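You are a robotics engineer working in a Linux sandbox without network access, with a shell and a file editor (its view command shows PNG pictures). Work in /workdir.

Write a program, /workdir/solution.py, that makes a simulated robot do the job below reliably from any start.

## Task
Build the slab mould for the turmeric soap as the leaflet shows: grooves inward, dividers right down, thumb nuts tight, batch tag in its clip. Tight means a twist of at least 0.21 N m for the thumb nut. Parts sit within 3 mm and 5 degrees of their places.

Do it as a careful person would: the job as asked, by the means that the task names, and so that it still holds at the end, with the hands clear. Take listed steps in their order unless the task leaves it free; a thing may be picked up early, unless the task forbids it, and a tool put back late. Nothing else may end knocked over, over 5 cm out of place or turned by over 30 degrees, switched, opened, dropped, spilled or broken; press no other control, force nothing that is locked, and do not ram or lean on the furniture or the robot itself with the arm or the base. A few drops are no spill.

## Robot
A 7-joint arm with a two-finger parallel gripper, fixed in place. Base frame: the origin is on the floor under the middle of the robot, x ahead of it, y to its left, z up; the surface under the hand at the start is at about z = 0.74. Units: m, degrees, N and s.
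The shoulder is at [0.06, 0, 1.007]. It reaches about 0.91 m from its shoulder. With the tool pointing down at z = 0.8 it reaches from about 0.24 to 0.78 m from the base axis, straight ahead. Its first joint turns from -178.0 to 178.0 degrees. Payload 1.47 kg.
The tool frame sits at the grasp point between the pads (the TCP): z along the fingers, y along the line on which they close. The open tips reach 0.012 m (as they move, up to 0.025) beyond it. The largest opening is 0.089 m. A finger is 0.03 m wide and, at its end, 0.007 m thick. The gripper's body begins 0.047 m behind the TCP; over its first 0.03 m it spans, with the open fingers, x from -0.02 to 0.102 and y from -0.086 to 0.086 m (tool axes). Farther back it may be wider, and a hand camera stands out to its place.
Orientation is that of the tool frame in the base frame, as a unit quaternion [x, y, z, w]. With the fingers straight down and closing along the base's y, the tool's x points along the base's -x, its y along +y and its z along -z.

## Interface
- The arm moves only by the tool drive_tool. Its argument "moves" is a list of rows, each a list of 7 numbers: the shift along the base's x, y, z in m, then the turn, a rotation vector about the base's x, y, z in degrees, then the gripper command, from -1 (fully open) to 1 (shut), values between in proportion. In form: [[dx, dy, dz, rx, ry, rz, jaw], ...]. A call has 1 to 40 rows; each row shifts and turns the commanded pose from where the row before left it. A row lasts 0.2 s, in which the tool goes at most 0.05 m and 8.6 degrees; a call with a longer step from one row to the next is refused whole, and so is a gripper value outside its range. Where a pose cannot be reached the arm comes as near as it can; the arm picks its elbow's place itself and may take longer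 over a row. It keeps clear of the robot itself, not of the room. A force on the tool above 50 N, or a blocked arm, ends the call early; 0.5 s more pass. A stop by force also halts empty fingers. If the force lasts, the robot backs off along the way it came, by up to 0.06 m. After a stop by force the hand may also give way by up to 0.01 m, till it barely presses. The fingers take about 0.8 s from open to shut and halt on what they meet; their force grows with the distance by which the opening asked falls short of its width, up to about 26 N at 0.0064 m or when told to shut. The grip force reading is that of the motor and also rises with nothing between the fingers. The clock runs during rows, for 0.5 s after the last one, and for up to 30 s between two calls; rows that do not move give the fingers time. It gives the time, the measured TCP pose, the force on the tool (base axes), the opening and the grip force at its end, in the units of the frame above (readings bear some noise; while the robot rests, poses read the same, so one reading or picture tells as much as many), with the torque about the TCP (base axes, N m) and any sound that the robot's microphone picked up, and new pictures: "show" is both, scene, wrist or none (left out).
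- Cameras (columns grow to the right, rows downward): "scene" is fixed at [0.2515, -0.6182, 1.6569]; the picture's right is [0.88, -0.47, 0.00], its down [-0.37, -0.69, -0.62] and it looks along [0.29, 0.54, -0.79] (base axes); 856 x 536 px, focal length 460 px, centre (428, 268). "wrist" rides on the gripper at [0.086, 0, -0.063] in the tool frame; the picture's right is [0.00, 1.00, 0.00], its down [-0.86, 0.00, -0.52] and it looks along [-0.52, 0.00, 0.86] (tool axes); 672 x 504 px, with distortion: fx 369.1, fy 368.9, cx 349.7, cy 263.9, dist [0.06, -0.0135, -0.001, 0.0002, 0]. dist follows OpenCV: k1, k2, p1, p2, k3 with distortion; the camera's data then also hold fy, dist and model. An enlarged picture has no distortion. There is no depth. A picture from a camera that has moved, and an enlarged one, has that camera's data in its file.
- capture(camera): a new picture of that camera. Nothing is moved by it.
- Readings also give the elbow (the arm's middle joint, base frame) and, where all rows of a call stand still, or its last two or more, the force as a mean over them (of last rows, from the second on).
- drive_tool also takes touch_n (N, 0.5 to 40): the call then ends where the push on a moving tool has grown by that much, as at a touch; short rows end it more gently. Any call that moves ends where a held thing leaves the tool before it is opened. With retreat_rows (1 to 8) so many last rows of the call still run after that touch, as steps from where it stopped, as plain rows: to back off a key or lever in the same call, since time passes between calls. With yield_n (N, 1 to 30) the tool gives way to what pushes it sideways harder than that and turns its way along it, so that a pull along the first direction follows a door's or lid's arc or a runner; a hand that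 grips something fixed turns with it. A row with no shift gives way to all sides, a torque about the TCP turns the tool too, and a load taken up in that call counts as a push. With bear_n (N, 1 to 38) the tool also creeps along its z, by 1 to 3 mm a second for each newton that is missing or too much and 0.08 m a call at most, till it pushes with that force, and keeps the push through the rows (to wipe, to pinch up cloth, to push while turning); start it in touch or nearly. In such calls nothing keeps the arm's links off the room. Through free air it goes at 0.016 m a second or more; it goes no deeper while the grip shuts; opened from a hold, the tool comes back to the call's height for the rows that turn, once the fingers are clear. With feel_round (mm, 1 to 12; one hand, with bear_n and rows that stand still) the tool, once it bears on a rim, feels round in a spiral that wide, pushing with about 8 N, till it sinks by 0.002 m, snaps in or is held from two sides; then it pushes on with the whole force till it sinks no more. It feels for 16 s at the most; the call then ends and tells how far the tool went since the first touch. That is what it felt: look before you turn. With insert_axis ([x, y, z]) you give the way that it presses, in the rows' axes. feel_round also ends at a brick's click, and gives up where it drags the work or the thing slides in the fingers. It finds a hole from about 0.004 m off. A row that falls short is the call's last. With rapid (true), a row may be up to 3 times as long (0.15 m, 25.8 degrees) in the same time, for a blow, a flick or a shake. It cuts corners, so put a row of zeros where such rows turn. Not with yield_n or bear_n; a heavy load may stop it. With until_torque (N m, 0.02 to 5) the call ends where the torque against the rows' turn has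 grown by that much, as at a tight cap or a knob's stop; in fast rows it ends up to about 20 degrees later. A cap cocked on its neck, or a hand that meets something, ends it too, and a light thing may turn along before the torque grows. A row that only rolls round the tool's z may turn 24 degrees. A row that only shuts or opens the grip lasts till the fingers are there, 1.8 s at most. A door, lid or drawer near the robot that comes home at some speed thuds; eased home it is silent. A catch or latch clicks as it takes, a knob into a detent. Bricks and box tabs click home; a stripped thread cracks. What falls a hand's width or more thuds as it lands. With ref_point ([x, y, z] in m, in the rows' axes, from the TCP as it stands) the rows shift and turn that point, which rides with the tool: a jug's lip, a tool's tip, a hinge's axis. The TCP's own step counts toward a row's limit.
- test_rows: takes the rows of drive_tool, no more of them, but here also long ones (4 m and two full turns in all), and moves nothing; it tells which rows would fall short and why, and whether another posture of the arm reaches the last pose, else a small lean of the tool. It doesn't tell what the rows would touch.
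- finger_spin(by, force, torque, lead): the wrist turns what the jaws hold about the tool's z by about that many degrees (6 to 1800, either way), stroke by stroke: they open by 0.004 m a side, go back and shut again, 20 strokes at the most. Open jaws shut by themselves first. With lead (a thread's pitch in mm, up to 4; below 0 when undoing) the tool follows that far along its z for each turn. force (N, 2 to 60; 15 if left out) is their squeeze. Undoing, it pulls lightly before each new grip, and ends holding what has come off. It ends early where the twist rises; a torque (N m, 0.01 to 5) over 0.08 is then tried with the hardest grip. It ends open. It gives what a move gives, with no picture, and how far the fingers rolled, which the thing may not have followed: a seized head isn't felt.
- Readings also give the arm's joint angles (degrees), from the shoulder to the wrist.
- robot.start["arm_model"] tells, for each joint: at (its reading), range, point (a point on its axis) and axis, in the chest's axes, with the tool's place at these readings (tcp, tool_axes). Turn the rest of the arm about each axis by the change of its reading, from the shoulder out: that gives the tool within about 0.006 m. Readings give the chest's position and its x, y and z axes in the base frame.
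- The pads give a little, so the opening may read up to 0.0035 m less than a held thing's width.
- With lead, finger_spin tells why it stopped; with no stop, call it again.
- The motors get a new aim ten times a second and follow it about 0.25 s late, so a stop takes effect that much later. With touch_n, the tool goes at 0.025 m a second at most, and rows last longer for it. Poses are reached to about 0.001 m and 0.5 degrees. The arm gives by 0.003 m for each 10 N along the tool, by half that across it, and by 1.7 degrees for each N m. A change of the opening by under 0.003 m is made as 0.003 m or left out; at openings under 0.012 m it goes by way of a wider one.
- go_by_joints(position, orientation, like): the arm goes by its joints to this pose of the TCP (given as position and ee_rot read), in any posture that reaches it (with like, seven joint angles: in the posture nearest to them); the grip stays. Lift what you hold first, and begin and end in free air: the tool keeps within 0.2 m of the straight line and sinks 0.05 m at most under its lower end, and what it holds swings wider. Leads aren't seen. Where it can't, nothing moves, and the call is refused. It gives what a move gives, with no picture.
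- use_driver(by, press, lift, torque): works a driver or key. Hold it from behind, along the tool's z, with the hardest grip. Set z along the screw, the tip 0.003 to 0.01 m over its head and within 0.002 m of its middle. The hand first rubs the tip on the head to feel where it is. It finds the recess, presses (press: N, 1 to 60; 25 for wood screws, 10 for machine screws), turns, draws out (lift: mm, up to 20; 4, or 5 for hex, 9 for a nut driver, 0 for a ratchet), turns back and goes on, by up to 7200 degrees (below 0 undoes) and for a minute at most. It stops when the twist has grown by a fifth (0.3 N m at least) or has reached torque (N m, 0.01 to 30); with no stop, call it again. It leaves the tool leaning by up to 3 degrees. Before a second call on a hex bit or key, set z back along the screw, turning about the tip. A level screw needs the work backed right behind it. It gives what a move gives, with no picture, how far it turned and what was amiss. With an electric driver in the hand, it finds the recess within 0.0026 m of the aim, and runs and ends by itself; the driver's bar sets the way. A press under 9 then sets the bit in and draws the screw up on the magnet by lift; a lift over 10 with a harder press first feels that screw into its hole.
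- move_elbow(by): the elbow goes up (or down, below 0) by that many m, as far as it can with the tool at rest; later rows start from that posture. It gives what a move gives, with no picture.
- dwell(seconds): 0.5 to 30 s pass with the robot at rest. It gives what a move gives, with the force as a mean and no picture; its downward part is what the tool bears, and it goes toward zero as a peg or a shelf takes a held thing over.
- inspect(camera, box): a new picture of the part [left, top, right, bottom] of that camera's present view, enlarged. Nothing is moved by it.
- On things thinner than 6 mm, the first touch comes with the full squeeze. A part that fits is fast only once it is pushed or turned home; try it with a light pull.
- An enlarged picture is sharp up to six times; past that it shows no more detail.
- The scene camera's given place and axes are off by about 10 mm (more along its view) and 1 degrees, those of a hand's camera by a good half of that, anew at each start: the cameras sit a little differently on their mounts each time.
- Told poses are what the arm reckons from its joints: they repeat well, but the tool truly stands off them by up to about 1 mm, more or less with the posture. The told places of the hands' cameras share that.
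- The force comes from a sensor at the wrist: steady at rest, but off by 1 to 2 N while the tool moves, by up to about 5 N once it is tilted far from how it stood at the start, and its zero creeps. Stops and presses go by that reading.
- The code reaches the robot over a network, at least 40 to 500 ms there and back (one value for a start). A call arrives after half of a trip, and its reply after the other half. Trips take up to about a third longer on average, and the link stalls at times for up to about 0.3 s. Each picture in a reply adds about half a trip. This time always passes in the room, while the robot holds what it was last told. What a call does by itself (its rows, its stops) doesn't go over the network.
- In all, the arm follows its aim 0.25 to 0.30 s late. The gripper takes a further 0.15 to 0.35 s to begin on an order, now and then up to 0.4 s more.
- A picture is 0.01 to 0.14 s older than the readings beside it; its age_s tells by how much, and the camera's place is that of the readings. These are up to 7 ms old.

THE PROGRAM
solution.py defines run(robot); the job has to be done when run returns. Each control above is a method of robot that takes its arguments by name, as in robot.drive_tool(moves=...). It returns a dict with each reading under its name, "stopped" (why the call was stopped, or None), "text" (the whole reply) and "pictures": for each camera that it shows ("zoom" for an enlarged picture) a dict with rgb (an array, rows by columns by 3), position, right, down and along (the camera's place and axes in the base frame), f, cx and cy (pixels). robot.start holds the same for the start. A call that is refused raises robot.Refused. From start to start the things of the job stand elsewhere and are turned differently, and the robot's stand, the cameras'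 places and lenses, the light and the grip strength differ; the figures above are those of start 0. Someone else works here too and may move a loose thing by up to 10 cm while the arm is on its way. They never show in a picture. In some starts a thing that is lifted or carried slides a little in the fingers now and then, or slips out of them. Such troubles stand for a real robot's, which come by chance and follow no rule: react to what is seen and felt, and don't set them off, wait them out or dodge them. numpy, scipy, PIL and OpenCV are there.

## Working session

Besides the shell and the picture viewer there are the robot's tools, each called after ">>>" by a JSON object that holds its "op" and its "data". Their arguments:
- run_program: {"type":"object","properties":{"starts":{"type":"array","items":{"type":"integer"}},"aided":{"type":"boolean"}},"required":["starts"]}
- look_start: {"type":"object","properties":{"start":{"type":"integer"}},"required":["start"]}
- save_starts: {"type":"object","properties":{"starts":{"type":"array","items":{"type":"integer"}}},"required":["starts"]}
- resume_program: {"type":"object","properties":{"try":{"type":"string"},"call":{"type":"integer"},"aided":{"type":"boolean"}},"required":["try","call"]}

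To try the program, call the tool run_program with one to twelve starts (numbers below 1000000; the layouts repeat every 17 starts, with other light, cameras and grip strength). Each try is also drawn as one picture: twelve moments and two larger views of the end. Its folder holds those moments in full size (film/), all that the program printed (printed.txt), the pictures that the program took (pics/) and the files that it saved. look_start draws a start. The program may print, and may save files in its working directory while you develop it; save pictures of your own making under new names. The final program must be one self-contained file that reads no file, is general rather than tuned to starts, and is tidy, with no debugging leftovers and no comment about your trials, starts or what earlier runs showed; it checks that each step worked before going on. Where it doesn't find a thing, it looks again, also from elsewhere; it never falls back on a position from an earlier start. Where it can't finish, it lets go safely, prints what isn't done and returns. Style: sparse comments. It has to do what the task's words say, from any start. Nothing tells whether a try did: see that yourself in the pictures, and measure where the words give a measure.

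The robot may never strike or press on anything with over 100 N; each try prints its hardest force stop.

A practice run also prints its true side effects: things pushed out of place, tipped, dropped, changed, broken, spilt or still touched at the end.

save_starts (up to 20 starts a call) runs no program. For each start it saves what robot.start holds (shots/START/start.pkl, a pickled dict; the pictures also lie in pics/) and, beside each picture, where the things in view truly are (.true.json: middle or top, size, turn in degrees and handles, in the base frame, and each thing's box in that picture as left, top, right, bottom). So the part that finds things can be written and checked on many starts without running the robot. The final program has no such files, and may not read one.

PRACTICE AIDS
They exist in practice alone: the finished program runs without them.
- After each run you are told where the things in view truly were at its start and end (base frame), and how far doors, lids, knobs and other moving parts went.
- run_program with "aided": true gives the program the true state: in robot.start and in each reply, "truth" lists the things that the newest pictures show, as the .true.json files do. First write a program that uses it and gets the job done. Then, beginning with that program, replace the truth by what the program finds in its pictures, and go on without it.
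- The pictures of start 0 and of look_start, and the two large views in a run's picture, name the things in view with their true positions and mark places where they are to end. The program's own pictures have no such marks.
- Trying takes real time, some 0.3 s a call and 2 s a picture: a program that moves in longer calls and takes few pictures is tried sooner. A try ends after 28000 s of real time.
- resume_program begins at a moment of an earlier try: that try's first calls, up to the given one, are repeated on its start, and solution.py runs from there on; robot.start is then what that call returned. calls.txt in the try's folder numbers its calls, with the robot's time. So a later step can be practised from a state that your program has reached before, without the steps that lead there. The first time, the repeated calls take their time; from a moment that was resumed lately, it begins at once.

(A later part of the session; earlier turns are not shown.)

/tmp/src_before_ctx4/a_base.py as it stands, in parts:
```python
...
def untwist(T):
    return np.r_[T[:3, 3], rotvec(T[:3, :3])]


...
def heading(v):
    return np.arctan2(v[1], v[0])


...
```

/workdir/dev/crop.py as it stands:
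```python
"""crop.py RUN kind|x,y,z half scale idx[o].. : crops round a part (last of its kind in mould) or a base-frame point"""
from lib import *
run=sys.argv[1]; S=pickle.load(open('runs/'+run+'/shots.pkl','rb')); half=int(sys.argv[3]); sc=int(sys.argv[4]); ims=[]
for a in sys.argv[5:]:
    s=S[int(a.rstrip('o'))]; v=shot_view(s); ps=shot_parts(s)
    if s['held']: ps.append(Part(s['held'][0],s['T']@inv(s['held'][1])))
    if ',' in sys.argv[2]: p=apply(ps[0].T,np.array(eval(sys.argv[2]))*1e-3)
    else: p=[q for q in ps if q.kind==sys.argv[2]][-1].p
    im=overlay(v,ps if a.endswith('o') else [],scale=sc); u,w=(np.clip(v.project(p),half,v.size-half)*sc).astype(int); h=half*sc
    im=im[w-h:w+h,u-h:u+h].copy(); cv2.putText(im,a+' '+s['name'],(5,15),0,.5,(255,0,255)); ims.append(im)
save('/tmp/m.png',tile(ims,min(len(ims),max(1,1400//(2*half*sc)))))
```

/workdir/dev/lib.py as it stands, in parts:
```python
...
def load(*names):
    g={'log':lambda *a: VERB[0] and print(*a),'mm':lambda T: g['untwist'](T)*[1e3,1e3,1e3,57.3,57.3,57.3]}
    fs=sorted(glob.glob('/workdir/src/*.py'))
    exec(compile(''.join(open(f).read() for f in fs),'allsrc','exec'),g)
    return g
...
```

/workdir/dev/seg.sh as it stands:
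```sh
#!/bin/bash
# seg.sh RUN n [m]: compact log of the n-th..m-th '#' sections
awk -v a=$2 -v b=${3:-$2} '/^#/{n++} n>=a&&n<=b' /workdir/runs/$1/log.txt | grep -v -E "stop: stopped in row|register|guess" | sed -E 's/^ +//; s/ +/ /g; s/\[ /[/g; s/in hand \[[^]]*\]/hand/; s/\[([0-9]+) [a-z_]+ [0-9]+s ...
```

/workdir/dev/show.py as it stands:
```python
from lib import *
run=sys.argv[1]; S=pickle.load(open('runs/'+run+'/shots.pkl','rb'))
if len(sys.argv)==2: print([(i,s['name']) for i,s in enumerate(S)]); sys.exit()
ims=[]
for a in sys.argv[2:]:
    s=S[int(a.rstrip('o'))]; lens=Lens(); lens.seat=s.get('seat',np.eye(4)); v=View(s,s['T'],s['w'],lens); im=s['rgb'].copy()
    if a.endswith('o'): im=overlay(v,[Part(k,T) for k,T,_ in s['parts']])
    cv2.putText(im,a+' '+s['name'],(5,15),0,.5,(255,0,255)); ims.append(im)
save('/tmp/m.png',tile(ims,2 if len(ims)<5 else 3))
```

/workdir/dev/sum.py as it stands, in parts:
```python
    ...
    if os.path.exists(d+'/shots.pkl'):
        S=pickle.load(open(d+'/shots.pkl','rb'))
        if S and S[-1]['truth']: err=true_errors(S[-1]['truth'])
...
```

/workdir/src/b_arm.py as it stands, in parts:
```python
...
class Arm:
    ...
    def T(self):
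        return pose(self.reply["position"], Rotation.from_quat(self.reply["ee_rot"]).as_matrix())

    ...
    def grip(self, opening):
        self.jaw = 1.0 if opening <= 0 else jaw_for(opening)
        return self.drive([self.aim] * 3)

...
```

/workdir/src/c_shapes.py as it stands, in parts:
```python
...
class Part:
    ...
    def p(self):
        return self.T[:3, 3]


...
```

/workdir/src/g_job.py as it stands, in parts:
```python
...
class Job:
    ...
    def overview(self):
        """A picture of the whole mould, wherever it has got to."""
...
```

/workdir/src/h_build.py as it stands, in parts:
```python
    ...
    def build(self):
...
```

```bash
cd /workdir && dmesg 2>/dev/null | grep -i -E "oom|killed" | tail -5 | cut -c1-220; dev/seg.sh 018_start116 17 18; dev/seg.sh 018_start114 17 18
```

```text
# batch tag [439.4 -94.2 28.1] [0.4 -1.1 100 ] cost 0.00 G [0 0 37.8] z [0 0 -100] 1862s |<111> |locate 0.84 65 [-0.7 -0.5 0.1 0 0 0.1] |gripped 2.6 short 0.0 |<112> |hand 0.93 [-0.1 -0.1 0.6 0 0.1 0 ] |<113> |hand 0.90 [-0.3 0.2 0 0 -0.1 -0.1] |mould 0.89 751 [0.1 0.5 -0.1 0 0 0 ] |lower [-0.6 0.1 -0.4 -0.1 0 -0.1] |lower [-0.5 0.6 -0.6 0.1 0 0.4] |lower [-0.4 0.1 0.5 0.1 0 0.4] |load 0.1 -0.03 |<114> |hand 0.91 [-0.1 -0.1 0.1 0 0 0 ] |left 8.1 |left -0.1 |<115> |mould 0.92 2069 [-0.1 -0.6 0.1 0 0 0 ] |<116> |<117> |check 0.57 174 [0.3 -0.9 1.3 -0.5 0 0 ] |recheck 0.92 [0.2 -1.3 0.2 2.2 -0.3 -0.2] |NOT IN PLACE
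# batch tag [-0.9 -109.9 40.4] [0.6 3.9 99.9] cost 0.00 G [0 0 37.8] z [0 0 -100] 1936s |<118> |locate 0.89 55 [0.1 -0.2 0.1 0 0 -0.2] |gripped 2.6 short 0.0 |<119> |hand 0.93 [-0.3 -0.1 0.2 0 -0.1 0 ] |<120> |hand 0.83 [0.2 -0.2 0.1 0 0.1 0 ] |mould 0.89 740 [0.2 0.3 0.2 0 0 0 ] |lower [0.3 0.2 0.5 0.3 -0.1 -0.3] |lower [0 0.1 -0.2 -0.2 0 -0.3] |lower [0 0.3 0.1 -0.1 -0.1 -0.3] |load -0.0 0.05 |<121> |hand 0.93 [-0.1 0.1 0 0 0 0 ] |left 7.7 |left 0.4 |<122> |mould 0.92 2063 [-0.3 -0.2 -0.1 0 0 0 ] |<123> |<124> |check 0.92 170 [-0.5 -1. -0.2 1.3 -0.1 -0.4] |<125> |mould 0.91 2068 [-0.2 -0.1 0 0 0 0 ] |DONE 2013s

# batch tag [451.3 -137.2 29.2] [0.1 -1.4 100 ] cost 0.00 G [0 0 37.8] z [0 0 -100] 1768s |<112> |locate 0.88 65 [-0.2 -1.3 0 0 0 0.6] |gripped 2.7 short 0.0 |<113> |hand 0.89 [0.5 0 0 -0.1 0.1 0 ] |<114> |hand 0.88 [0 0.2 -0.1 0.1 0 0 ] |mould 0.91 915 [-0.3 -0.1 0.3 0 0 0 ] |lower [0.1 0.1 -0.3 -0.1 0 0.3] |lower [0.1 0 0.2 -0.1 0 0.3] |lower [0.1 -0.2 -0.3 0 -0.1 -0.2] |load 0.3 -0.01 |<115> |hand 0.95 [0 0 -0.1 0 0 0 ] |left 7.2 |left 0.6 |<116> |mould 0.94 2080 [0.1 0.1 -0.3 0 0 0 ] |<117> |<118> |check 0.29 175 [0.8 -0.6 1.1 0 0 0.1] |recheck 0.95 [-0.5 -4. -0.2 7. -0.1 -0.1] |NOT IN PLACE
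# batch tag [0.2 -105.6 40.2] [0.1 11.9 99.3] cost 0.00 G [0 0 37.8] z [0 0 -100] 1837s |<119> |locate 0.92 56 [-0.3 0.2 0 0 0 0.3] |gripped 3.1 short 0.0 |<120> |hand 0.94 [-0.1 0.1 0.3 0 0.2 0 ] |<121> |hand 0.87 [-0.1 0 0.1 0.1 0 0 ] |mould 0.91 915 [-0.1 -0.3 0.2 0 0 0 ] |lower [-0.3 0.1 0.2 -0.1 0.2 0 ] |lower [0 -0.5 0.2 -0.1 0.2 0 ] |lower [0 -0.4 -0.6 -0.1 0.2 0 ] |load 0.0 0.06 |<122> |hand 0.95 [-0.3 0 0 0 0.1 0 ] |left 7.0 |left 0.1 |<123> |mould 0.94 2080 [0.3 0.4 -0.1 0 0 0.1] |<124> |<125> |check 0.59 170 [-0.3 -1. 0.8 -0.5 -0.3 0 ] |recheck 0.95 [-0.2 -1.5 0.1 2.2 -0.1 -0.1] |NOT IN PLACE
```

```bash
cd /workdir && for r in 102 107 109 111 114 116; do echo "== $r"; sed -n '/^# batch/,$p' runs/018_start$r/log.txt | grep -E "recheck|  check 0.[7-9]|lower|  left" | awk '/lower/{l=$0} /left/{f=$2} /check/{print l, "left",f, $0}' | sed -E 's/ +/ /g'; done; python dev/crop.py 018_start114 "0,-110,20" 110 3 114o 115o 117o
```

```text
== 102
 lower [-0.2 0.7 0.2 0.1 0.3 -0. ] left -0.1 recheck 0.96 [-0.2 2. 0.1 -3.7 0.1 0. ]
 lower [ 0. 0.3 -0.3 -0.1 -0.1 -0. ] left -0.6 recheck 0.97 [ 0.6 1.4 0.3 -2.3 0.1 0. ]
 lower [-0.7 -0. -0.5 0.2 0. -0. ] left -0.2 recheck 0.96 [ 0.6 3.8 -0.1 -7.2 0.1 0. ]
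 lower [ 0.2 0.1 -0.5 0. 0.2 -0. ] left -1.4 recheck 0.97 [ 0.4 3.9 -0.1 -7.2 0.2 0.1]
 lower [-0.3 -0.2 -0.1 -0.2 0. -0. ] left 0.4 recheck 0.96 [-0.1 3.9 -0.1 -7.2 0.2 0.1]
 lower [-0.2 0.3 0.1 0.2 0.2 -0. ] left -0.5 recheck 0.97 [-0.2 3.9 0. -7.2 0.2 0. ]
 lower [ 0.4 0.2 -0.3 -0.1 -0.1 0. ] left 1.1 recheck 0.97 [ 0.3 3.8 0. -7.2 0.1 0.1]
 lower [-0.3 0.2 0.3 -0. 0. 0.1] left -0.9 recheck 0.97 [ 0.6 3.9 0. -7.2 0.1 -0. ]
 lower [-0.4 0.3 0.1 -0. 0. 0.1] left -1.6 recheck 0.96 [-0. 3.8 -0. -7.2 0.1 0.1]
 lower [-0.3 0.2 0. -0. -0. -0.4] left -0.4 recheck 0.97 [-0.3 1.3 0.2 -2.1 0.2 -0.3]
 lower [0.3 0.5 0.2 0. 0.3 0.3] left -0.6 recheck 0.96 [ 0.1 3.8 -0.1 -7.3 0.3 -0. ]
 lower [-0. 0.4 -0.2 -0.3 0.1 -0.2] left 0.0 recheck 0.96 [-0.4 2.2 0.1 -4. 0.2 -0.4]
== 107
 lower [-0.2 0.2 0.2 -0.1 0.2 0. ] left -0.2 recheck 0.87 [-0.3 -1.8 0.2 1.5 -0.1 0.1]
 lower [-0.1 0.4 -0.2 0.2 0.2 -0.2] left 0.5 recheck 0.88 [-0.4 -1.9 0.2 1.5 -0.1 0.1]
 lower [-0.2 0.4 -0.6 -0.1 -0.2 -0.2] left 0.1 recheck 0.88 [-0.3 -1.8 0.2 1.4 -0.1 0.1]
 lower [ 0.2 -0. 0.4 -0. -0. 0.1] left 1.9 check 0.87 173 [-1.4 -0.6 0.2 -0.3 -0.2 0. ]
== 109
 lower [ 0.1 -0. -0.2 -0.2 -0.2 -0. ] left 0.8 check 0.93 170 [-0.8 -0.1 0. 0.2 -0.1 0. ]
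== 111
 lower [-0.1 0.3 -0.2 0.1 0.2 -0.2] left -0.3 recheck 0.94 [-0.5 1.4 0.3 -2.4 0.1 -0.1]
 lower [ 0.2 0.1 -0.2 -0. -0.2 -0. ] left -0.4 check 0.95 168 [ 0.4 1.1 -0. -1.2 0.1 0. ]
== 114
 lower [ 0.1 -0.2 -0.3 -0. -0.1 -0.2] left 0.6 recheck 0.95 [-0.5 -4. -0.2 7. -0.1 -0.1]
 lower [-0. -0.4 -0.6 -0.1 0.2 -0. ] left 0.1 recheck 0.95 [-0.2 -1.5 0.1 2.2 -0.1 -0.1]
 lower [ 0.3 -0.2 0.3 0.1 0. 0.2] left 0.5 recheck 0.92 [-0.4 -1.7 0. 2.3 -0.1 -0.1]
 lower [ 0.2 -0.2 -0.3 0. 0.2 -0.2] left 0.1 recheck 0.96 [-0.5 -4. -0.2 7. -0. -0.1]
 lower [ 0.2 -0.6 -0.1 0.1 0.4 0.2] left 0.1 recheck 0.96 [-0.4 -4. -0.2 6.9 -0. -0.1]
 lower [ 0.2 0.1 0.2 0. -0.1 -0.1] left 0.3 check 0.95 170 [ 0.5 -1.2 -0.1 1. -0. -0.1]
== 116
 lower [-0.4 0.1 0.5 0.1 -0. 0.4] left -0.1 recheck 0.92 [ 0.2 -1.3 0.2 2.2 -0.3 -0.2]
 lower [-0. 0.3 0.1 -0.1 -0.1 -0.3] left 0.4 check 0.92 170 [-0.5 -1. -0.2 1.3 -0.1 -0.4]
```

View /tmp/m.png

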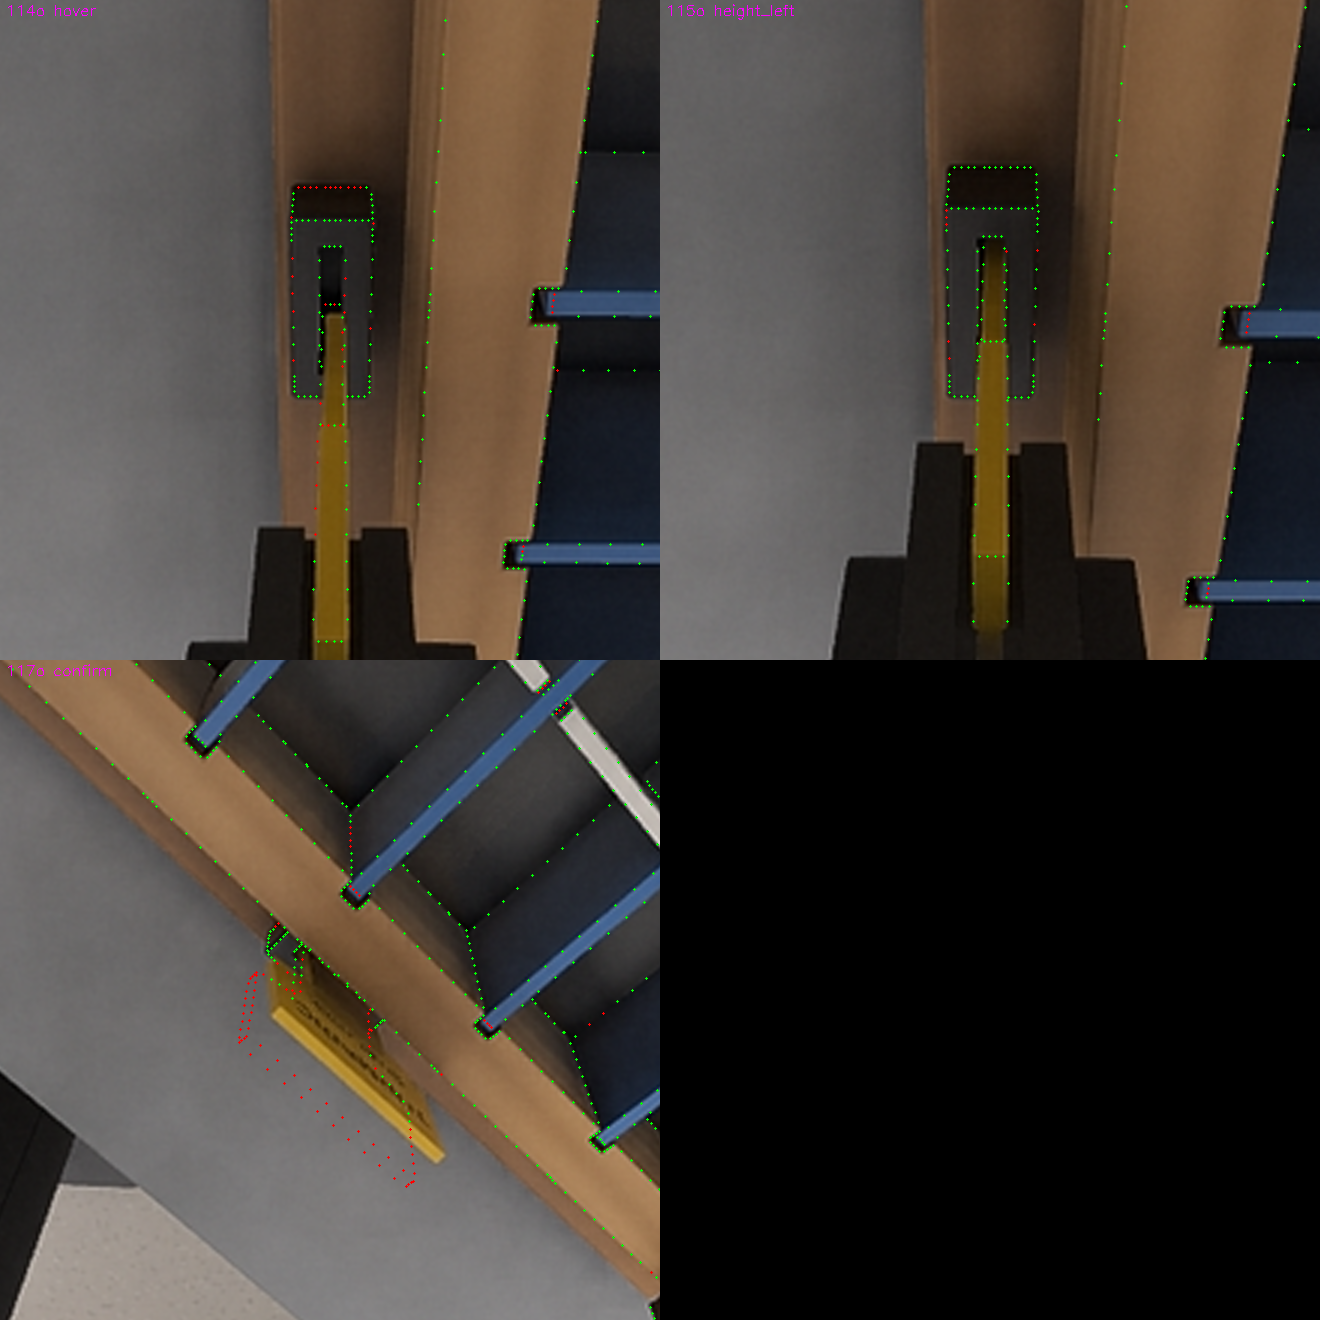

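```bash
cd /workdir && tail -32 runs/018_start109/calls.txt | cut -c1-260 | head -24; grep -m1 "stop:" runs/018_start109/log.txt; ls runs/018_start109
```

```text
552 1913.4 s inspect
553 1916.2 s drive_tool
554 1920.9 s drive_tool
555 1922.8 s go_by_joints
556 1927.0 s drive_tool
557 1928.9 s drive_tool
558 1929.5 s inspect
559 1932.6 s drive_tool
560 1935.1 s drive_tool
561 1937.8 s drive_tool
562 1941.3 s drive_tool
563 1943.8 s drive_tool
564 1944.3 s inspect
565 1946.6 s drive_tool
566 1948.3 s drive_tool
567 1950.2 s drive_tool
568 1952.3 s drive_tool
569 1954.2 s drive_tool
570 1956.9 s drive_tool
571 1958.8 s drive_tool
572 1963.3 s drive_tool
573 1964.8 s drive_tool
574 1965.4 s inspect
575 1969.2 s drive_tool
      stop: stopped in row 16: the force on the tool changed by as much as was asked; the commanded po
calls.txt
film
film.png
log.txt
pics
printed.txt
shots.pkl
solution.py
```

```bash
cd /workdir && dev/seg.sh 018_start118 2 3 | cut -c1-1500; dev/seg.sh 018_start113 2 3 | cut -c1-1300; python dev/crop.py 018_start118 "-50,0,30" 230 1 29o 30o 32o 33 
```

```text
# rearrange long wall [(array([-509.2, 36.2, -12.1]), array([0.1, 100 , 0.9]))] |shelves 8 |<24> |locate 0.98 324 [-0.5 -0.8 -0.2 0 0 0 ] |gripped 50.0 short 4.2 |<25> |hand 0.93 [0.1 0.2 -0.2 0 0 -0.1] |<26> |<27> |<28> |left at 0.94 [-0.2 0.2 0.1 -0.3 0 0 ]
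# long wall [-55.5 -20.1 33.6] [-24.1 97. 0.7] cost 0.65 G [0 0 31.8] z [0 0 -100] 210s |<29> |locate 0.95 307 [0.3 0 -0.3 0 -0.1 0 ] |gripped 0.0 short 0.0
SURPRISE the fingers missed the long wall |<30> |mould 0.82 603 [0.5 0.1 -0.3 0 0 0 ] |<31> |<32> |<33> |<34> |<35> |<36> |<37> |<38> |<39> |<40> |<41> |<42> |<43> |<44> |<45> |<46> |<47> |<48> |<49> |<50> |<51> |<52> |<53> |<54> |fallen? long wall [439.2 41.8 771.5] [0 0.2 1. ] 0.29 |fallen? thumb nut [468.7 -165.1 756.4] [0 0 1.] 0.9 |fallen? thumb nut [470.1 -269. 756.2] [0 0 1.] 0.9 |<55> |<56> |<57> |fallen? long wall [429.7 32.2 767.6] [-0.1 -0.2 1. ] 0.25 |fallen? thumb nut [470.1 -269. 756.2] [0 0 1.] 0.9 |fallen? thumb nut [468.7 -165. 756.4] [0 0 1.] 0.89 |survey cb90 cb90 cd92 cd91 cd90 cd88 ld89 ld88 sw94 sw93 bt91 tn92 tn86 tn90 tn89 27
SURPRISE no long wall is in sight |<58> |mould 0.82 599 [-0.1 0 0.2 0 0 0 ] |<59> |<60> |<61> |<62> |<63> |<64> |<65> |<66> |<67> |<68> |<69> |<70> |<71> |<72> |<73> |<74> |<75> |<76>

# rearrange long wall [(array([-505.9, 51.8, -9.9]), array([0.4, -100 , 0.8]))] |shelves 8 |<24> |locate 0.91 166 [-6.2 -0.4 -0.2 0 -0.1 0 ] |gripped 49.9 short 6.4 |<25> |hand 0.99 [0.1 0.4 0.2 0 0 0.1] |<26> |<27> |<28> |left at 0.70 [-2.2 0.2 0.1 0.8 -0.1 -0.4]
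# long wall [-54.7 -22.2 32.4] [24.9 -96.8 0.9] cost 0.65 G [0 0 31.8] z [0 0 -100] 226s |<29> |locate 0.72 200 [-3.3 -0.6 -0.2 0 0 0 ] |gripped 0.0 short 0.0
SURPRISE the fingers missed the long wall |<30> |mould 0.73 609 [-0.7 -0.5 0.1 0 0 0.1] |<31> |<32> |<33> |<34> |<35> |<36> |<37> |<38> |<39> |fallen? clamp bar [594.5 375.9 753.7] [0 0 1.] 0.64 |fallen? long divider [799.4 234.8 771.9] [0 0.1 1. ] 0.54 |fallen? long divider [834.6 28. 778.4] [0.2 0.9 0.5] 0.53 |fallen? thumb nut [414.6 -135.2 747.8] [0 0 1.] 0.64 |fallen? thumb nut [291.1 267.2 750.1] [0 1. 0] 0.27 |fallen? thumb nut [529. -115. 754.8] [0.1 0 1. ] 0.64 |<40> |<41> |<42> |fallen? clamp bar [594.5 375.9 753.7] [0 0 1.] 0.64 |fallen? long divider [799.4 234.8 771.9] [0 0.1 1. ] 0.54 |fallen? long divider [834.6 28. 778.4] [0.2 0.9 0.5] 0.53 |fallen? thumb nut [414.7 -133.7 747.3] [0.1 0 1. ] 0.65 |<43> |<44> |<45> |fallen? clamp bar [594.5 375.9 753.7] [0 0 1.] 0.64 |fallen? long divider [841.6 28.2 798.1] [0.2 -0.7 -0.7] 0.31 |fallen? long divider [852.3 6.3 780.3] [-0.1 1. 0.3] 0.26 |fallen? long divider [800.3 232.8 771.6] [0 0.2 1. ] 0.56 |fallen? long divider [835.7 -17.9 835.2] [0 0.9 0.4] 0.27 |fallen? thumb nut [414.9 -134.5 747.7] [0 0 1.] 0.61 |fallen? thumb nut [291.1 267.2 750.1] [0 1. 0] 0.27 |fallen? thumb nut [529.1 -114.6 755.6] [0.1 0 1. ] 0.65 |fallen? thumb nut [414.9 -134.5 747.7] [0 0 1.] 0.61 |fallen? thumb nut [291.1 267.2 750.1] [0 1. 0] 0.2
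SURPRISE no long wall is in sight |<58> |mould 0.73 604 [-0.1 0.1 -0.1 0 0 0 ] |<59> |<60> |<61> |<62> |<63> |<64> |<65> |<66> |<67> |fallen? clamp bar [594.1 376.1 753.9] [0 0.1 1. ] 0.63 |fallen? long divider [799. 238.3 772.5] [0 0.2 1. ] 0.57 |fallen? long divider [845. 24.7 778.7] [0.2 0.9 0.4] 0.39 |fallen? thumb nut [414.5 -135.1 747.6] [0 0 1.] 0.65 |<68> |<69> |<70> |fallen? clamp bar [594.1 376.1 753.9] [0 0.1 1. ] 0.63 |fallen? long divider [799. 238.3 772.5] [0 0.2 1. ] 0.57 |fallen? long divider [845. 24.7 778.7] [0.2 0.9 0.4] 0.39 |<71> |<72> |<73> |fallen? clamp bar [594.1 376.1 753.9] [0 0.1 1. ] 0.63 |fallen? long divider [843.9 21.9 794.1] [0.1 -0.5 -0.8] 0.3 |fallen? long divider [884.5 4.5 780.7] [0.1 -0.8 0.6] 0.36 |fallen? long divider [798.7 238.3 772.7] [0 0.2 1. ] 0.58 |fallen? long divider [844.3 -21.9 875.6] [0.4 0.8 0.4] 0.24 |<74> |<75> |<76> |fallen? clamp bar [593.6 375.3 759.8] [0 0.4 0.9] 0.49 |fallen? long divider [843.9 21.9 794.1] [0.1 -0.5 -0.8] 0.3 |fallen? long divider [884.5 4.5 780.7] [0.1 -0.8 0.6] 0.36 |fallen? long divider [798.7 238.3 772.7] [0 0.2 1. ] 0.58 |fallen? long divider [844.3 -21.9 875.6] [0.4 0.8 0.4] 0.24 |<77> |<78> |<79> |fallen? clamp bar [593.6 375.5 759.2] [0 0.4 0.9] 0.47 |fallen? long divider [807.2 232.8 769. ] [0 
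SURPRISE no long wall is in sight |<86> |mould 0.73 604 [0 0 0 0 0 0] |<87> |<88> |<89> |<90> |<91> |<92> |<93> |<94> |<95> |fallen? clamp bar [594.1 376.1 754.7] [0 -0.2 1. ] 0.54 |fallen? long divider [802.6 234.5 770.1] [0 0.3 1. ] 0.54 |fallen? long divider [831. 32.7 762.9] [-0.1 0.8 0.5] 0.58 |fallen? long divider [601.6 321.3 763.9] [0 -0.9 -0.3] 0.34 |fallen? thumb nut [288.6 272.8 751.6] [0 1. -0.1] 0.36 |fallen? thumb nut [529. -115.3 754.8] [0 0 1.] 0.66 |<96> |<97> |<98> |fallen? clamp bar [594.1 376.1 754.7] [0 -0.2 1. ] 0.54 |fallen? long divider [802.6 234.5 770.1] [0 0.3 1. ] 0.54 |fallen? long divider [831. 32.7 762.9] [-0.1 0.8 0.5] 0.58 |fallen? long divider [601.6 321.3 763.9] [0 -0.9 -0.3] 0.34 |<99> |<100> |<101> |fallen? clamp bar [594.1 376.1 754.7] [0 -0.2 1. ] 0.54 |fallen? long divider [835.2 30.2 809. ] [0.3 -0.7 -0.6] 0.32 |fallen? long divider [851. 10.3 826.5] [0.2 -0.8 -0.5] 0.23 |fallen? long divider [799.6 237.7 770.4] [0 0.1 1. ] 0.56 |fallen? long divider [596.2 318.3 761.2] [-0.1 -1. -0.3] 0.31 |<102> |<103> |<104> |fallen? clamp bar [593.6 375.6 758.9] [0 0.4 0.9] 0.49 |fallen? long divider [835.2 30.2 809. ] [0.3 -0.7 -0.6] 0.32 |fallen? long divider [851. 10.3 826.5] [0.2 -0.8 -0.5] 0.23 |fallen? long divider [799.6 237.7 770.4] [0 0.1 1. ]
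SURPRISE no long wall is in sight |<114> |mould 0.74 604 [0.1 0 0 0 0 0 ] |<115> |<116> |<117> |<118> |<119> |<120> |<121> |<122> |<123> |fallen? clamp bar [593.7 376.9 756.7] [0 -0.4 0.9] 0.49 |fallen? long divider [799.6 237.5 771.5] [0 0.2 1. ] 0.58 |fallen? long divider [827.1 19.6 793.9] [0.1 0.8 0.6] 0.48 |fallen? thumb nut [414.7 -135.2 747.8] [0 0 1.] 0.65 |fallen? thumb nut [282.9 276.8 752.6] [0 1. 0] 0.3 |fallen? thumb nut [528.9 -115.3 754.7] [0 0.1 1. ] 0.64 |<124> |<125> |<126> |fallen? clamp bar [593.7 376.9 756.7] [0 -0.4 0.9] 0.49 |fallen? long divider [799.6 237.5 771.5] [0 0.2 1. ] 0.58 |fallen? long divider [827.1 19.6 793.9] [0.1 0.8 0.6] 0.48 |<127> |<128> |<129> |fallen? clamp bar [593.7 376.9 756.7] [0 -0.4 0.9] 0.49 |fallen? long divider [841.2 41.2 795.5] [0.3 -0.9 -0.4] 0.36 |fallen? long divider [878.1 26.9 777.9] [0.1 -1. -0.1] 0.24 |fallen? long divider [798.5 238.2 772.2] [0 0.1 1. ] 0.57 |fallen? long divider [878. -27.6 800.1] [-0.1 -0.7 0.7] 0.31 |<130> |<131> |<132> |fallen? clamp bar [593.8 375.2 759.4] [0 -0.4 0.9] 0.5 |fallen? long divider [841.2 41.2 795.5] [0.3 -0.9 -0.4] 0.36 |fallen? long divider [878.1 26.9 777.9] [0.1 -1. -0.1] 0.24 |fallen? long divider [798.5 238.2 772.2] [0 0.1 1. ] 0.57 |fallen? long divider [878. -27.6 800.1] [-0.1
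SURPRISE no long wall is in sight |<142> |mould 0.73 604 [0 -0.2 0.1 0 0 0 ] |<143> |<144> |<145> |<146> |<147> |<148> |<149> |<150> |<151> |fallen? clamp bar [593.8 377.3 756.4] [0 0.4 0.9] 0.48 |fallen? long divider [799.3 237.3 771.9] [0 0.2 1. ] 0.57 |fallen? long divider [833.6 27.2 780.4] [0.2 0.8 0.5] 0.52 |fallen? thumb nut [414.5 -135.2 747.6] [0 0 1.] 0.64 |fallen? thumb nut [289.7 274.9 752.6] [-0.1 1. 0 ] 0.31 |fallen? thumb nut [529.3 -114.8 754.8] [0.1 0 1. ] 0.62 |<152> |<153> |<154> |fallen? clamp bar [593.8 377.3 756.4] [0 0.4 0.9] 0.48 |fallen? long divider [799.3 237.3 771.9] [0 0.2 1. ] 0.57 |fallen? long divider [833.6 27.2 780.4] [0.2 0.8 0.5] 0.52 |fallen? thumb nut [414.7 -133.8 747.7] [0.1 0 1. ] 0.65 |<155> |<156> |<157> |fallen? clamp bar [593.8 377.3 756.4] [0 0.4 0.9] 0.48 |fallen? long divider [840.4 31.1 802.4] [0.2 -0.8 -0.6] 0.34 |fallen? long divider [798.6 238.4 771.9] [0 0.1 1. ] 0.57 |fallen? long divider [842.5 -2.6 804. ] [0 0.8 0.5] 0.26 |fallen? thumb nut [414.8 -134.3 748.3] [0.1 0 1. ] 0.65 |<158> |<159> |<160> |fallen? clamp bar [593.9 374.1 758.8] [0 -0.5 0.9] 0.48 |fallen? long divider [840.4 31.1 802.4] [0.2 -0.8 -0.6] 0.34 |fallen? long divider [798.6 238.4 771.9] [0 0.1 1. ] 0.57 |fallen? long divider [842.5 -2.6 804. ] [0 0.8 0.5]
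SURPRISE no long wall is in sight |<170> |mould 0.72 604 [0.1 0.1 -0.3 0 0 0 ] |<171> |<172> |<173> |<174> |<175> |<176> |<177> |<178> |<179> |fallen? clamp bar [594.2 376.4 754.5] [0 -0.2 1. ] 0.58 |fallen? long divider [798.2 237.8 772.4] [0 0.1 1. ] 0.56 |fallen? long divider [827.4 26.4 766.6] [0 0.9 0.4] 0.59 |fallen? long divider [601.8 321.5 763.9] [0 -0.9 -0.3] 0.35 |fallen? thumb nut [414.4 -135.1 748. ] [0 0.1 1. ] 0.65 |fallen? thumb nut [289.9 275.3 750.9] [-0.3 0.9 0 ] 0.34 |fallen? thumb nut [529.2 -115. 754.9] [0.1 0 1. ] 0.64 |<180> |<181> |<182> |fallen? clamp bar [594.2 376.4 754.5] [0 -0.2 1. ] 0.58 |fallen? long divider [798.2 237.8 772.4] [0 0.1 1. ] 0.56 |fallen? long divider [827.4 26.4 766.6] [0 0.9 0.4] 0.59 |fallen? long divider [601.8 321.5 763.9] [0 -0.9 -0.3] 0.35 |<183> |<184> |<185> |fallen? clamp bar [594.2 376.4 754.5] [0 -0.2 1. ] 0.58 |fallen? long divider [862.4 38.3 768.5] [0.1 -1. -0.1] 0.29 |fallen? long divider [819. 236.2 751.1] [0 1. 0.3] 0.58 |fallen? long divider [863.7 6.5 766.9] [-0.1 1. -0.3] 0.33 |fallen? long divider [839.4 -16.6 845.5] [0.2 0.7 0.7] 0.26 |fallen? thumb nut [414.8 -134.4 748.4] [0 0.1 1. ] 0.66 |<186> |<187> |<188> |fallen? clamp bar [594.1 373.2 757.6] [0 -0.6 0.8] 0.47 |fallen? long divider [862.4 38.3 768.5] [0.
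SURPRISE no long wall is in sight
Traceback (most recent call last):
File "solution.py", line 1775, in run |job.build(); job.overview(); log('DONE %.0fs' % job.arm.reply['time_s']) |~~~~~~~~~^^
File "solution.py", line 1743, in build |raise Trouble(str(surprise)) from None |<run_path>.Trouble: no long wall is in sight |Traceback (most recent call last):
  File "/workdir/dev/crop.py", line 3, in <module>
    run=sys.argv[1]; S=pickle.load(open('runs/'+run+'/shots.pkl','rb')); half=int(sys.argv[3]); sc=int(sys.argv[4]); ims=[]
                                   ~~~~^^^^^^^^^^^^^^^^^^^^^^^^^^^^^^^
FileNotFoundError: [Errno 2] No such file or directory: 'runs/018_start118/shots.pkl'
```

```bash
cd /workdir && cat > dev/prelude.py <<'EOF'


import pickle, traceback, time, sys
np.set_printoptions(precision=1, suppress=True, linewidth=170)
LOG = open('log.txt', 'w'); TRACE = open('trace.txt', 'w'); SHOTS = open('shots.pkl', 'wb'); COUNT = [0]; LIMIT = 2600
def log(*a): print(*a, file=LOG, flush=True); print(*a, file=TRACE, flush=True)
def mm(T): return untwist(T) * [1e3, 1e3, 1e3, 57.3, 57.3, 57.3]
class Spy:
    def __init__(self, robot): self.r = robot; self.start = robot.start; self.Refused = robot.Refused; self.n = 0
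    def __getattr__(self, name):
        def call(**k):
            self.n += 1; r = getattr(self.r, name)(**k)
            if name != 'inspect':
                f = sys._getframe(1); names = []
                while f and len(names) < 4: names.append(f.f_code.co_name); f = f.f_back
                z = Rotation.from_quat(r['ee_rot']).as_matrix()
                print('@%d %.0fs' % (self.n, r['time_s']), '<'.join(n for n in names if n not in ('drive', 'move')), np.array(r['position']) * 1e3, 'tilt', z[:2, 2] * 57.3, 'yaw %.1f' % (heading(z[:, 1]) * 57.3),
                      'F', np.array(r.get('mean force', r['wrist_force'])), 'M', np.array(r['ft_torque']) * 100, 'w %.1f' % (r['gripper_width'] * 1e3), (r['stopped'] or '')[:60], r.get('sound') or '', file=TRACE, flush=True)
            return r
        return call
def keep(job, reply):
    f = sys._getframe(2); name = f.f_code.co_name
    if name == 'peer': name = f.f_back.f_code.co_name
    pickle.dump(dict(reply['pictures']['zoom'], name=name, T=job.arm.T, w=job.arm.opening, truth=reply.get('truth'), seat=job.lens.seat, cast=job.lens.cast,
                     j=job.arm.reply['joint angles'], t=job.arm.reply['time_s'], held=job.held and (job.held.kind, job.grip.G),
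                     parts=[(p.kind, p.T.copy(), p.place) for p in job.parts]), SHOTS); SHOTS.flush()
    log('   [%d %s %.0fs]' % (COUNT[0], name, job.arm.reply['time_s'])); COUNT[0] += 1
    if job.arm.reply['time_s'] > LIMIT: raise RuntimeError('dev time limit')
def usage():
    import resource
    u = resource.getrusage(resource.RUSAGE_SELF); return 'cpu %.0fs mem %dMB' % (u.ru_utime + u.ru_stime, u.ru_maxrss // 1024)
EOF
cat > dev/run_all.py <<'EOF'
def run(robot):
    job = Job(Spy(robot))
    try:
        job.build(); job.overview(); log('DONE %.0fs' % job.arm.reply['time_s'], usage())
    except Exception:
        log(traceback.format_exc().strip())
EOF
cat >> dev/lib.py <<'EOF'
def shots(run):
    f=open('/workdir/runs/'+run+'/shots.pkl','rb'); out=[]
    while True:
        try: o=pickle.load(f)
        except Exception: return out
        out+=o if isinstance(o,list) else [o]
EOF
sed -i "s#pickle.load(open('runs/'+run+'/shots.pkl','rb'))#shots(run)#" dev/show.py dev/crop.py; sed -i "s#pickle.load(open(d+'/shots.pkl','rb'))#shots(d[5:])#" dev/sum.py
sed -i 's/register|guess"/register|guess|fallen"/; s/echo$/echo/' dev/seg.sh; sed -i 's/| awk .{printf "%s%s",(\/^#|^Trace|^File|Error|SURP|BACK\/?"\\n":" |"),$0}./& | sed -E "s,( \\|<[0-9]+>)+( \\|<[0-9]+>),\\2,g"/' dev/seg.sh; tail -1 dev/seg.sh | cut -c200-
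python dev/show.py 018_start113 24o 28o 29o 30o 43 44
```

```text
s/\[([0-9]+) [a-z_]+ [0-9]+s\]/<\1>/; s/-0\. /0 /g; s/0\. /0 /g; s/-?0\. ?\]/0]/g' | awk '{printf "%s%s",(/^#|^Trace|^File|Error|SURP|BACK/?"\n":" |"),$0}' | sed -E "s,( \|<[0-9]+>)+( \|<[0-9]+>),\2,g"; echo
```

View /tmp/m.png

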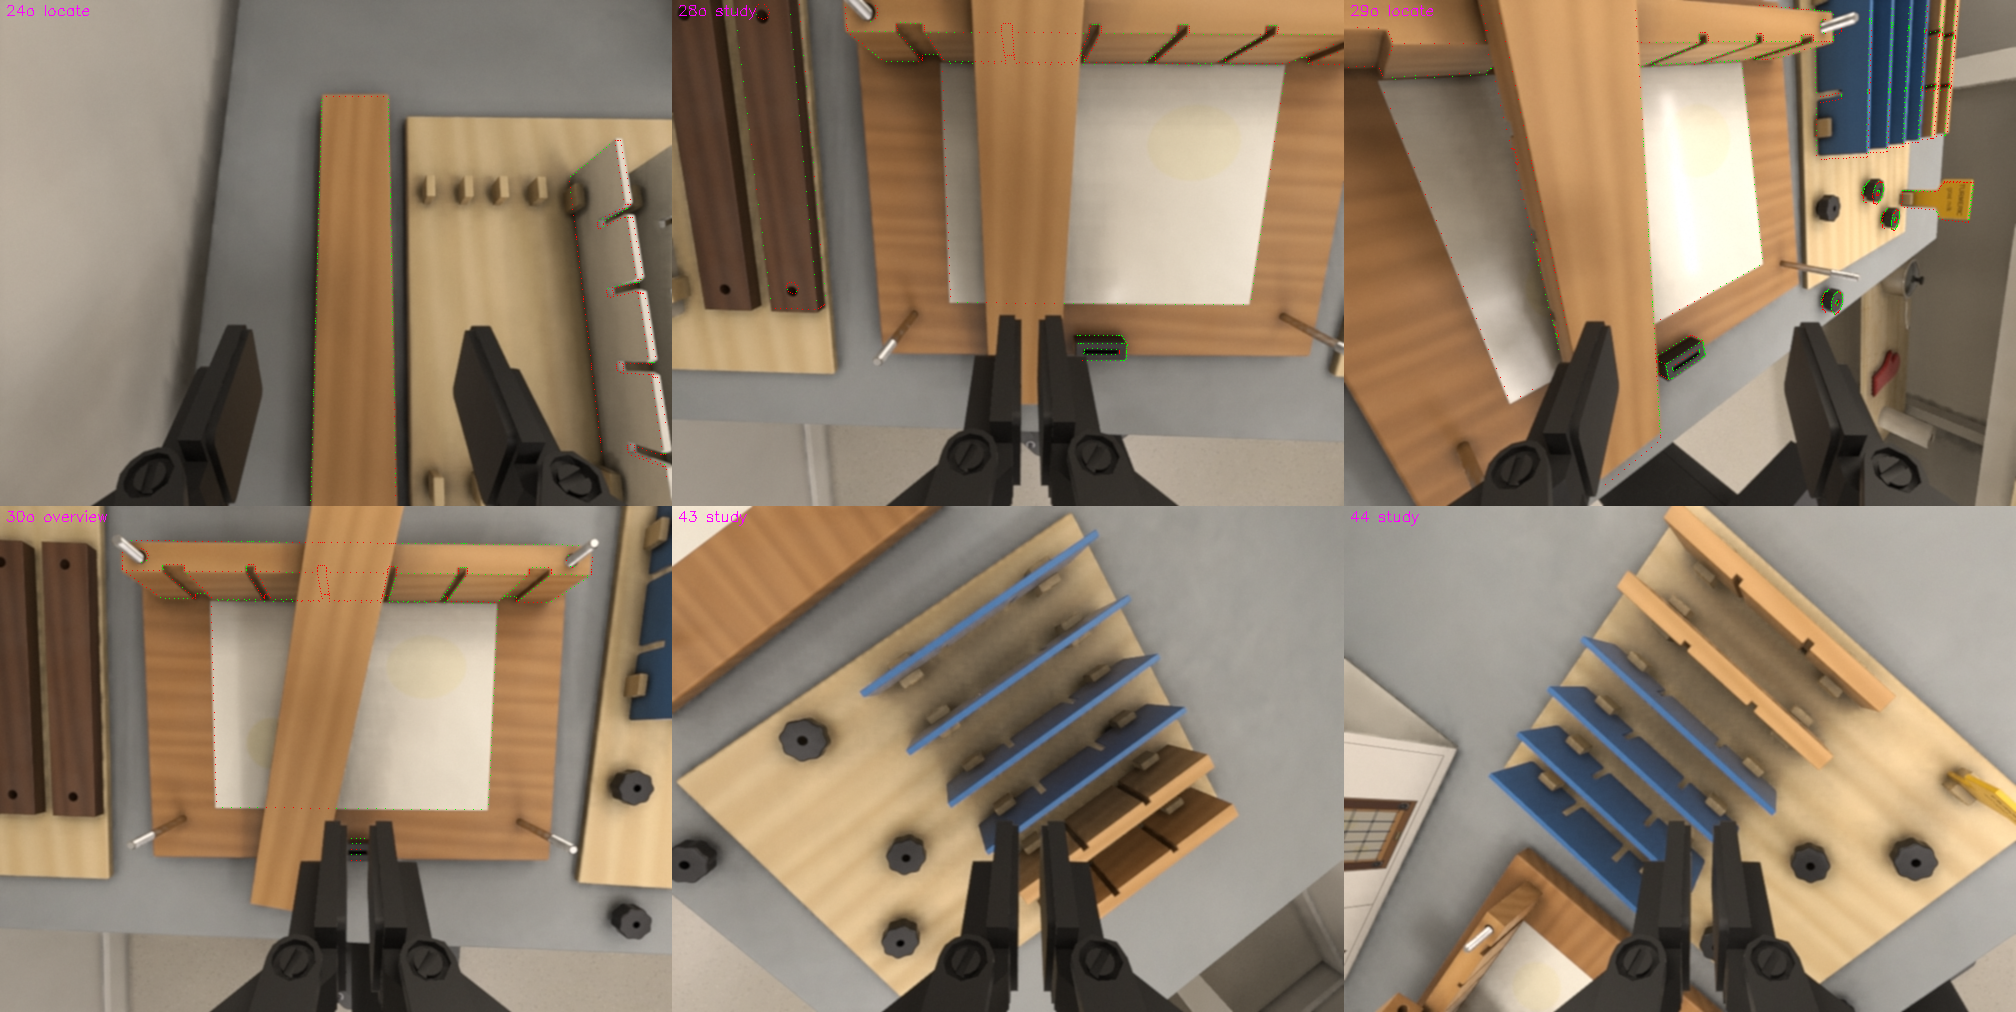

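```bash
cd /workdir && sed -i 's/register|guess|fallen"/register|guess|fallen|lower \\[|^   mould"/' dev/seg.sh; dev/seg.sh 018_start104 13 22 | sed -E 's/; fingers rolled//g; s/the twist at the wrist rose to the torque asked for/TIGHT/g' | cut -c1-700; python dev/sum.py 018_start111 >/dev/null; grep -n -B6 -A3 -E "SURPRISE" runs/018_start111/log.txt | grep -v "^[0-9]*-   \[" | cut -c1-170
```

```text
# thumb nut [225.6 -98.5 -4.2] [0.6 -2.1 100 ] cost 0.00 G [0 0 19.9] z [0 0 -100] 876s |<90> |locate 0.95 81 [0 0 0 0 0 0] |gripped 28.1 short 0.0 |<91> |hand 0.86 [0.5 -0.2 -0.2 0 0 0.4] |<92> |hand 0.87 [0.1 0.4 0.6 0 3.3 -0.3] |left 5.3 |left 5.3 |spin : 1070.0; strokes: 7 z 851.4 |spin : 900.0; strokes: 6 z 849.1 |spin : 182.0; strokes: 4; stopped: TIGHT z 849.8 |spin : 1.0; strokes: 2; stopped: TIGHT z 852.3 |<94> |check 0.90 154 [0 0 -0.2 0 0 12.9]
# thumb nut [329.6 -99.6 -4. ] [-1.1 1.9 100 ] cost 0.00 G [0 0 19.9] z [0 0 -100] 1111s |<95> |locate 0.93 81 [0.1 0 0 0 0 0.2] |gripped 28.1 short 0.0 |<96> |hand 0.85 [1.5 0.2 -0.5 0 0.2 0.3] |<97> |hand 0.85 [-1.1 0 1.3 0 2.6 0.3] |left 6.0 |left 6.0 |spin : 1040.0; strokes: 7 z 851.7 |spin : 890.0; strokes: 6 z 849.5 |spin : 245.0; strokes: 4; stopped: TIGHT z 851.8 |spin : 1.0; strokes: 2; stopped: TIGHT z 851.8 |<99> |check 0.92 171 [-0.2 0.2 -0.3 -0.1 -0.1 -23.1]
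# thumb nut [414.1 -194.2 -13.6] [-1.4 9.9 99.5] cost 0.00 G [0 0 19.9] z [0 0 -100] 1349s |<100> |locate 0.73 82 [-1.6 -1.4 0.1 0 0 0.5] |gripped 17.0 short 0.0
SURPRISE the fingers missed the thumb nut |<110> |survey bt86 tn73 tn70 9
# thumb nut [407.1 -196.4 -5.2] [11.7 -2.4 99.3] cost 0.00 G [0 0 19.9] z [0 0 -100] 1438s |<111> |locate 0.53 83 [-2.9 2.5 0.4 0.1 0 0.5] |gripped 27.4 short 0.0 |<112> |hand 0.48 [4. -0.1 0.3 0 0 -2.7] |<113> |hand 0.67 [0.5 0.1 -12.9 0 -0.1 -0.7] |hand 0.70 [4.7 0.2 -17.6 0 3. -0.9] |<114> |hand 0.61 [0.1 -0.1 -0.1 0 0 0.4] |hand 0.62 [0.4 0 -0.3 0 0 -0.6] |left 0.2 |left 0.2 |spin : 50.0; strokes: 1; stopped: the grip shut on nothing z 865.3
SURPRISE the nut did not come tight |<124> |survey bt92 tn70 tn69 9
# thumb nut [252.3 -196.3 -10.4] [0.8 5.2 99.9] cost 0.00 G [0 0 19.9] z [0 0 -100] 1584s |<125> |locate 0.67 82 [-0.1 0.7 0 0 0 -0.6] |gripped 29.6 short 0.0 |<126> |hand 0.57 [0 0.2 -0.1 0 0 -3.6] |<127> |hand 0.58 [-0.3 0.3 -8.5 0.1 -1.6 -6.7] |hand 0.60 [-0.2 0 -8.1 0.1 -2.8 -2.1] |<128> |hand 0.55 [-0.1 -0.1 0 0 0 3.7] |hand 0.52 [6.9 0.1 0.1 0 0 3.2] |<129> |hand 0.59 [0.3 0 0.2 0 0 0.6] |hand 0.59 [0.3 -0.1 0.3 0 0 1.2] |left 4.5 |left 4.5 |spin ; heard: thud: 200.0; strokes: 2; stopped: the grip shut on nothing z 858.2
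SURPRISE the nut did not come tight |<139> |survey bt92 tn70 tn75 9
# rearrange thumb nut [(array([169.9, 157.2, -8.5]), array([-8.5, 2.9, 99.6])), (array([-196.5, 208.5, -14.6]), array([6.7, 99.8, 2.1]))]
SURPRISE there is no way to take the thumb nut |<149> |survey bt92 tn69 tn78 9
# rearrange thumb nut [(array([169.3, 157.2, -10.1]), array([-15.9, -4.6, 98.6])), (array([-194.9, 212.4, -8.4]), array([4.1, 99.6, 7.5]))]
SURPRISE there is no way to take the thumb nut |<159> |survey bt92 tn68 tn64 9
# rearrange thumb nut [(array([169.6, 157.5, -8.9]), array([-8.6, -1.4, 99.6])), (array([206. , -281.2, 26.8]), array([-16.7, 73. , 66.2]))] |<160> |locate 0.27 93 [-1.5 -1.6 1.4 0 -0.1 -0.1]
SURPRISE the thumb nut has moved |<170> |survey bt91 tn70 tn76 9
# rearrange thumb nut [(array([169.9, 157.4, -8.9]), array([-7.6, 1.7, 99.7])), (array([-196.3, 211.1, -7.3]), array([-55.7, 82.9, 4.7]))]
SURPRISE there is no way to take the thumb nut
Traceback (most recent call last):
File "solution.py", line 1775, in run |job.build(); job.overview(); log('DONE %.0fs' % job.arm.reply['time_s']) |~~~~~~~~~^^
File "solution.py", line 1743, in build |raise Trouble(str(surprise)) from None |<run_path>.Trouble: there is no way to take the thumb nut |
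311-   register 0.94 806 [-0.3  0.7 -0.4  0.   0.1 -0. ]
312-   check 0.96 212 [ 0.3  0.2  0.1  0.2 -0.1  0.1]
313-# clamp bar [-259.3  -40.6   -6.6] [  0.1   1.3 100. ] cost 0.00 G [ 0.   0.  20.1] z [   0.   -0. -100.] 814s
315-   locate 0.87 80 [-0.6  0.1  0.2 -0.   0.  -0.1]
316-      stop: stopped in row 4: the force on the tool changed by as much as was asked; the commanded pos
317:SURPRISE the fingers met something
319-   mould 0.95 1818 [-0.  -0.1 -0.2  0.  -0.   0. ]
--
441-   register 0.95 1904 [ 0.  0. -0.  0. -0. -0.]
442-   register 0.93 1263 [ 0.7 -1.   0.5 -0.1  0.  -0.1]
443-   check 0.87 151 [ -0.1  -0.1   0.2   0.    0.2 -21.4]
444-# rearrange thumb nut [(array([ 353.9, -156. ,  -12.7]), array([ 4.4, 99.9, -0.1]))]
446-   locate 0.35 93 [ 1.8 -0.1  3.7  0.   0.3 -0. ]
447:SURPRISE the thumb nut has moved
449-   mould 0.95 1982 [ 0.1 -0.   0.   0.  -0.   0. ]
```

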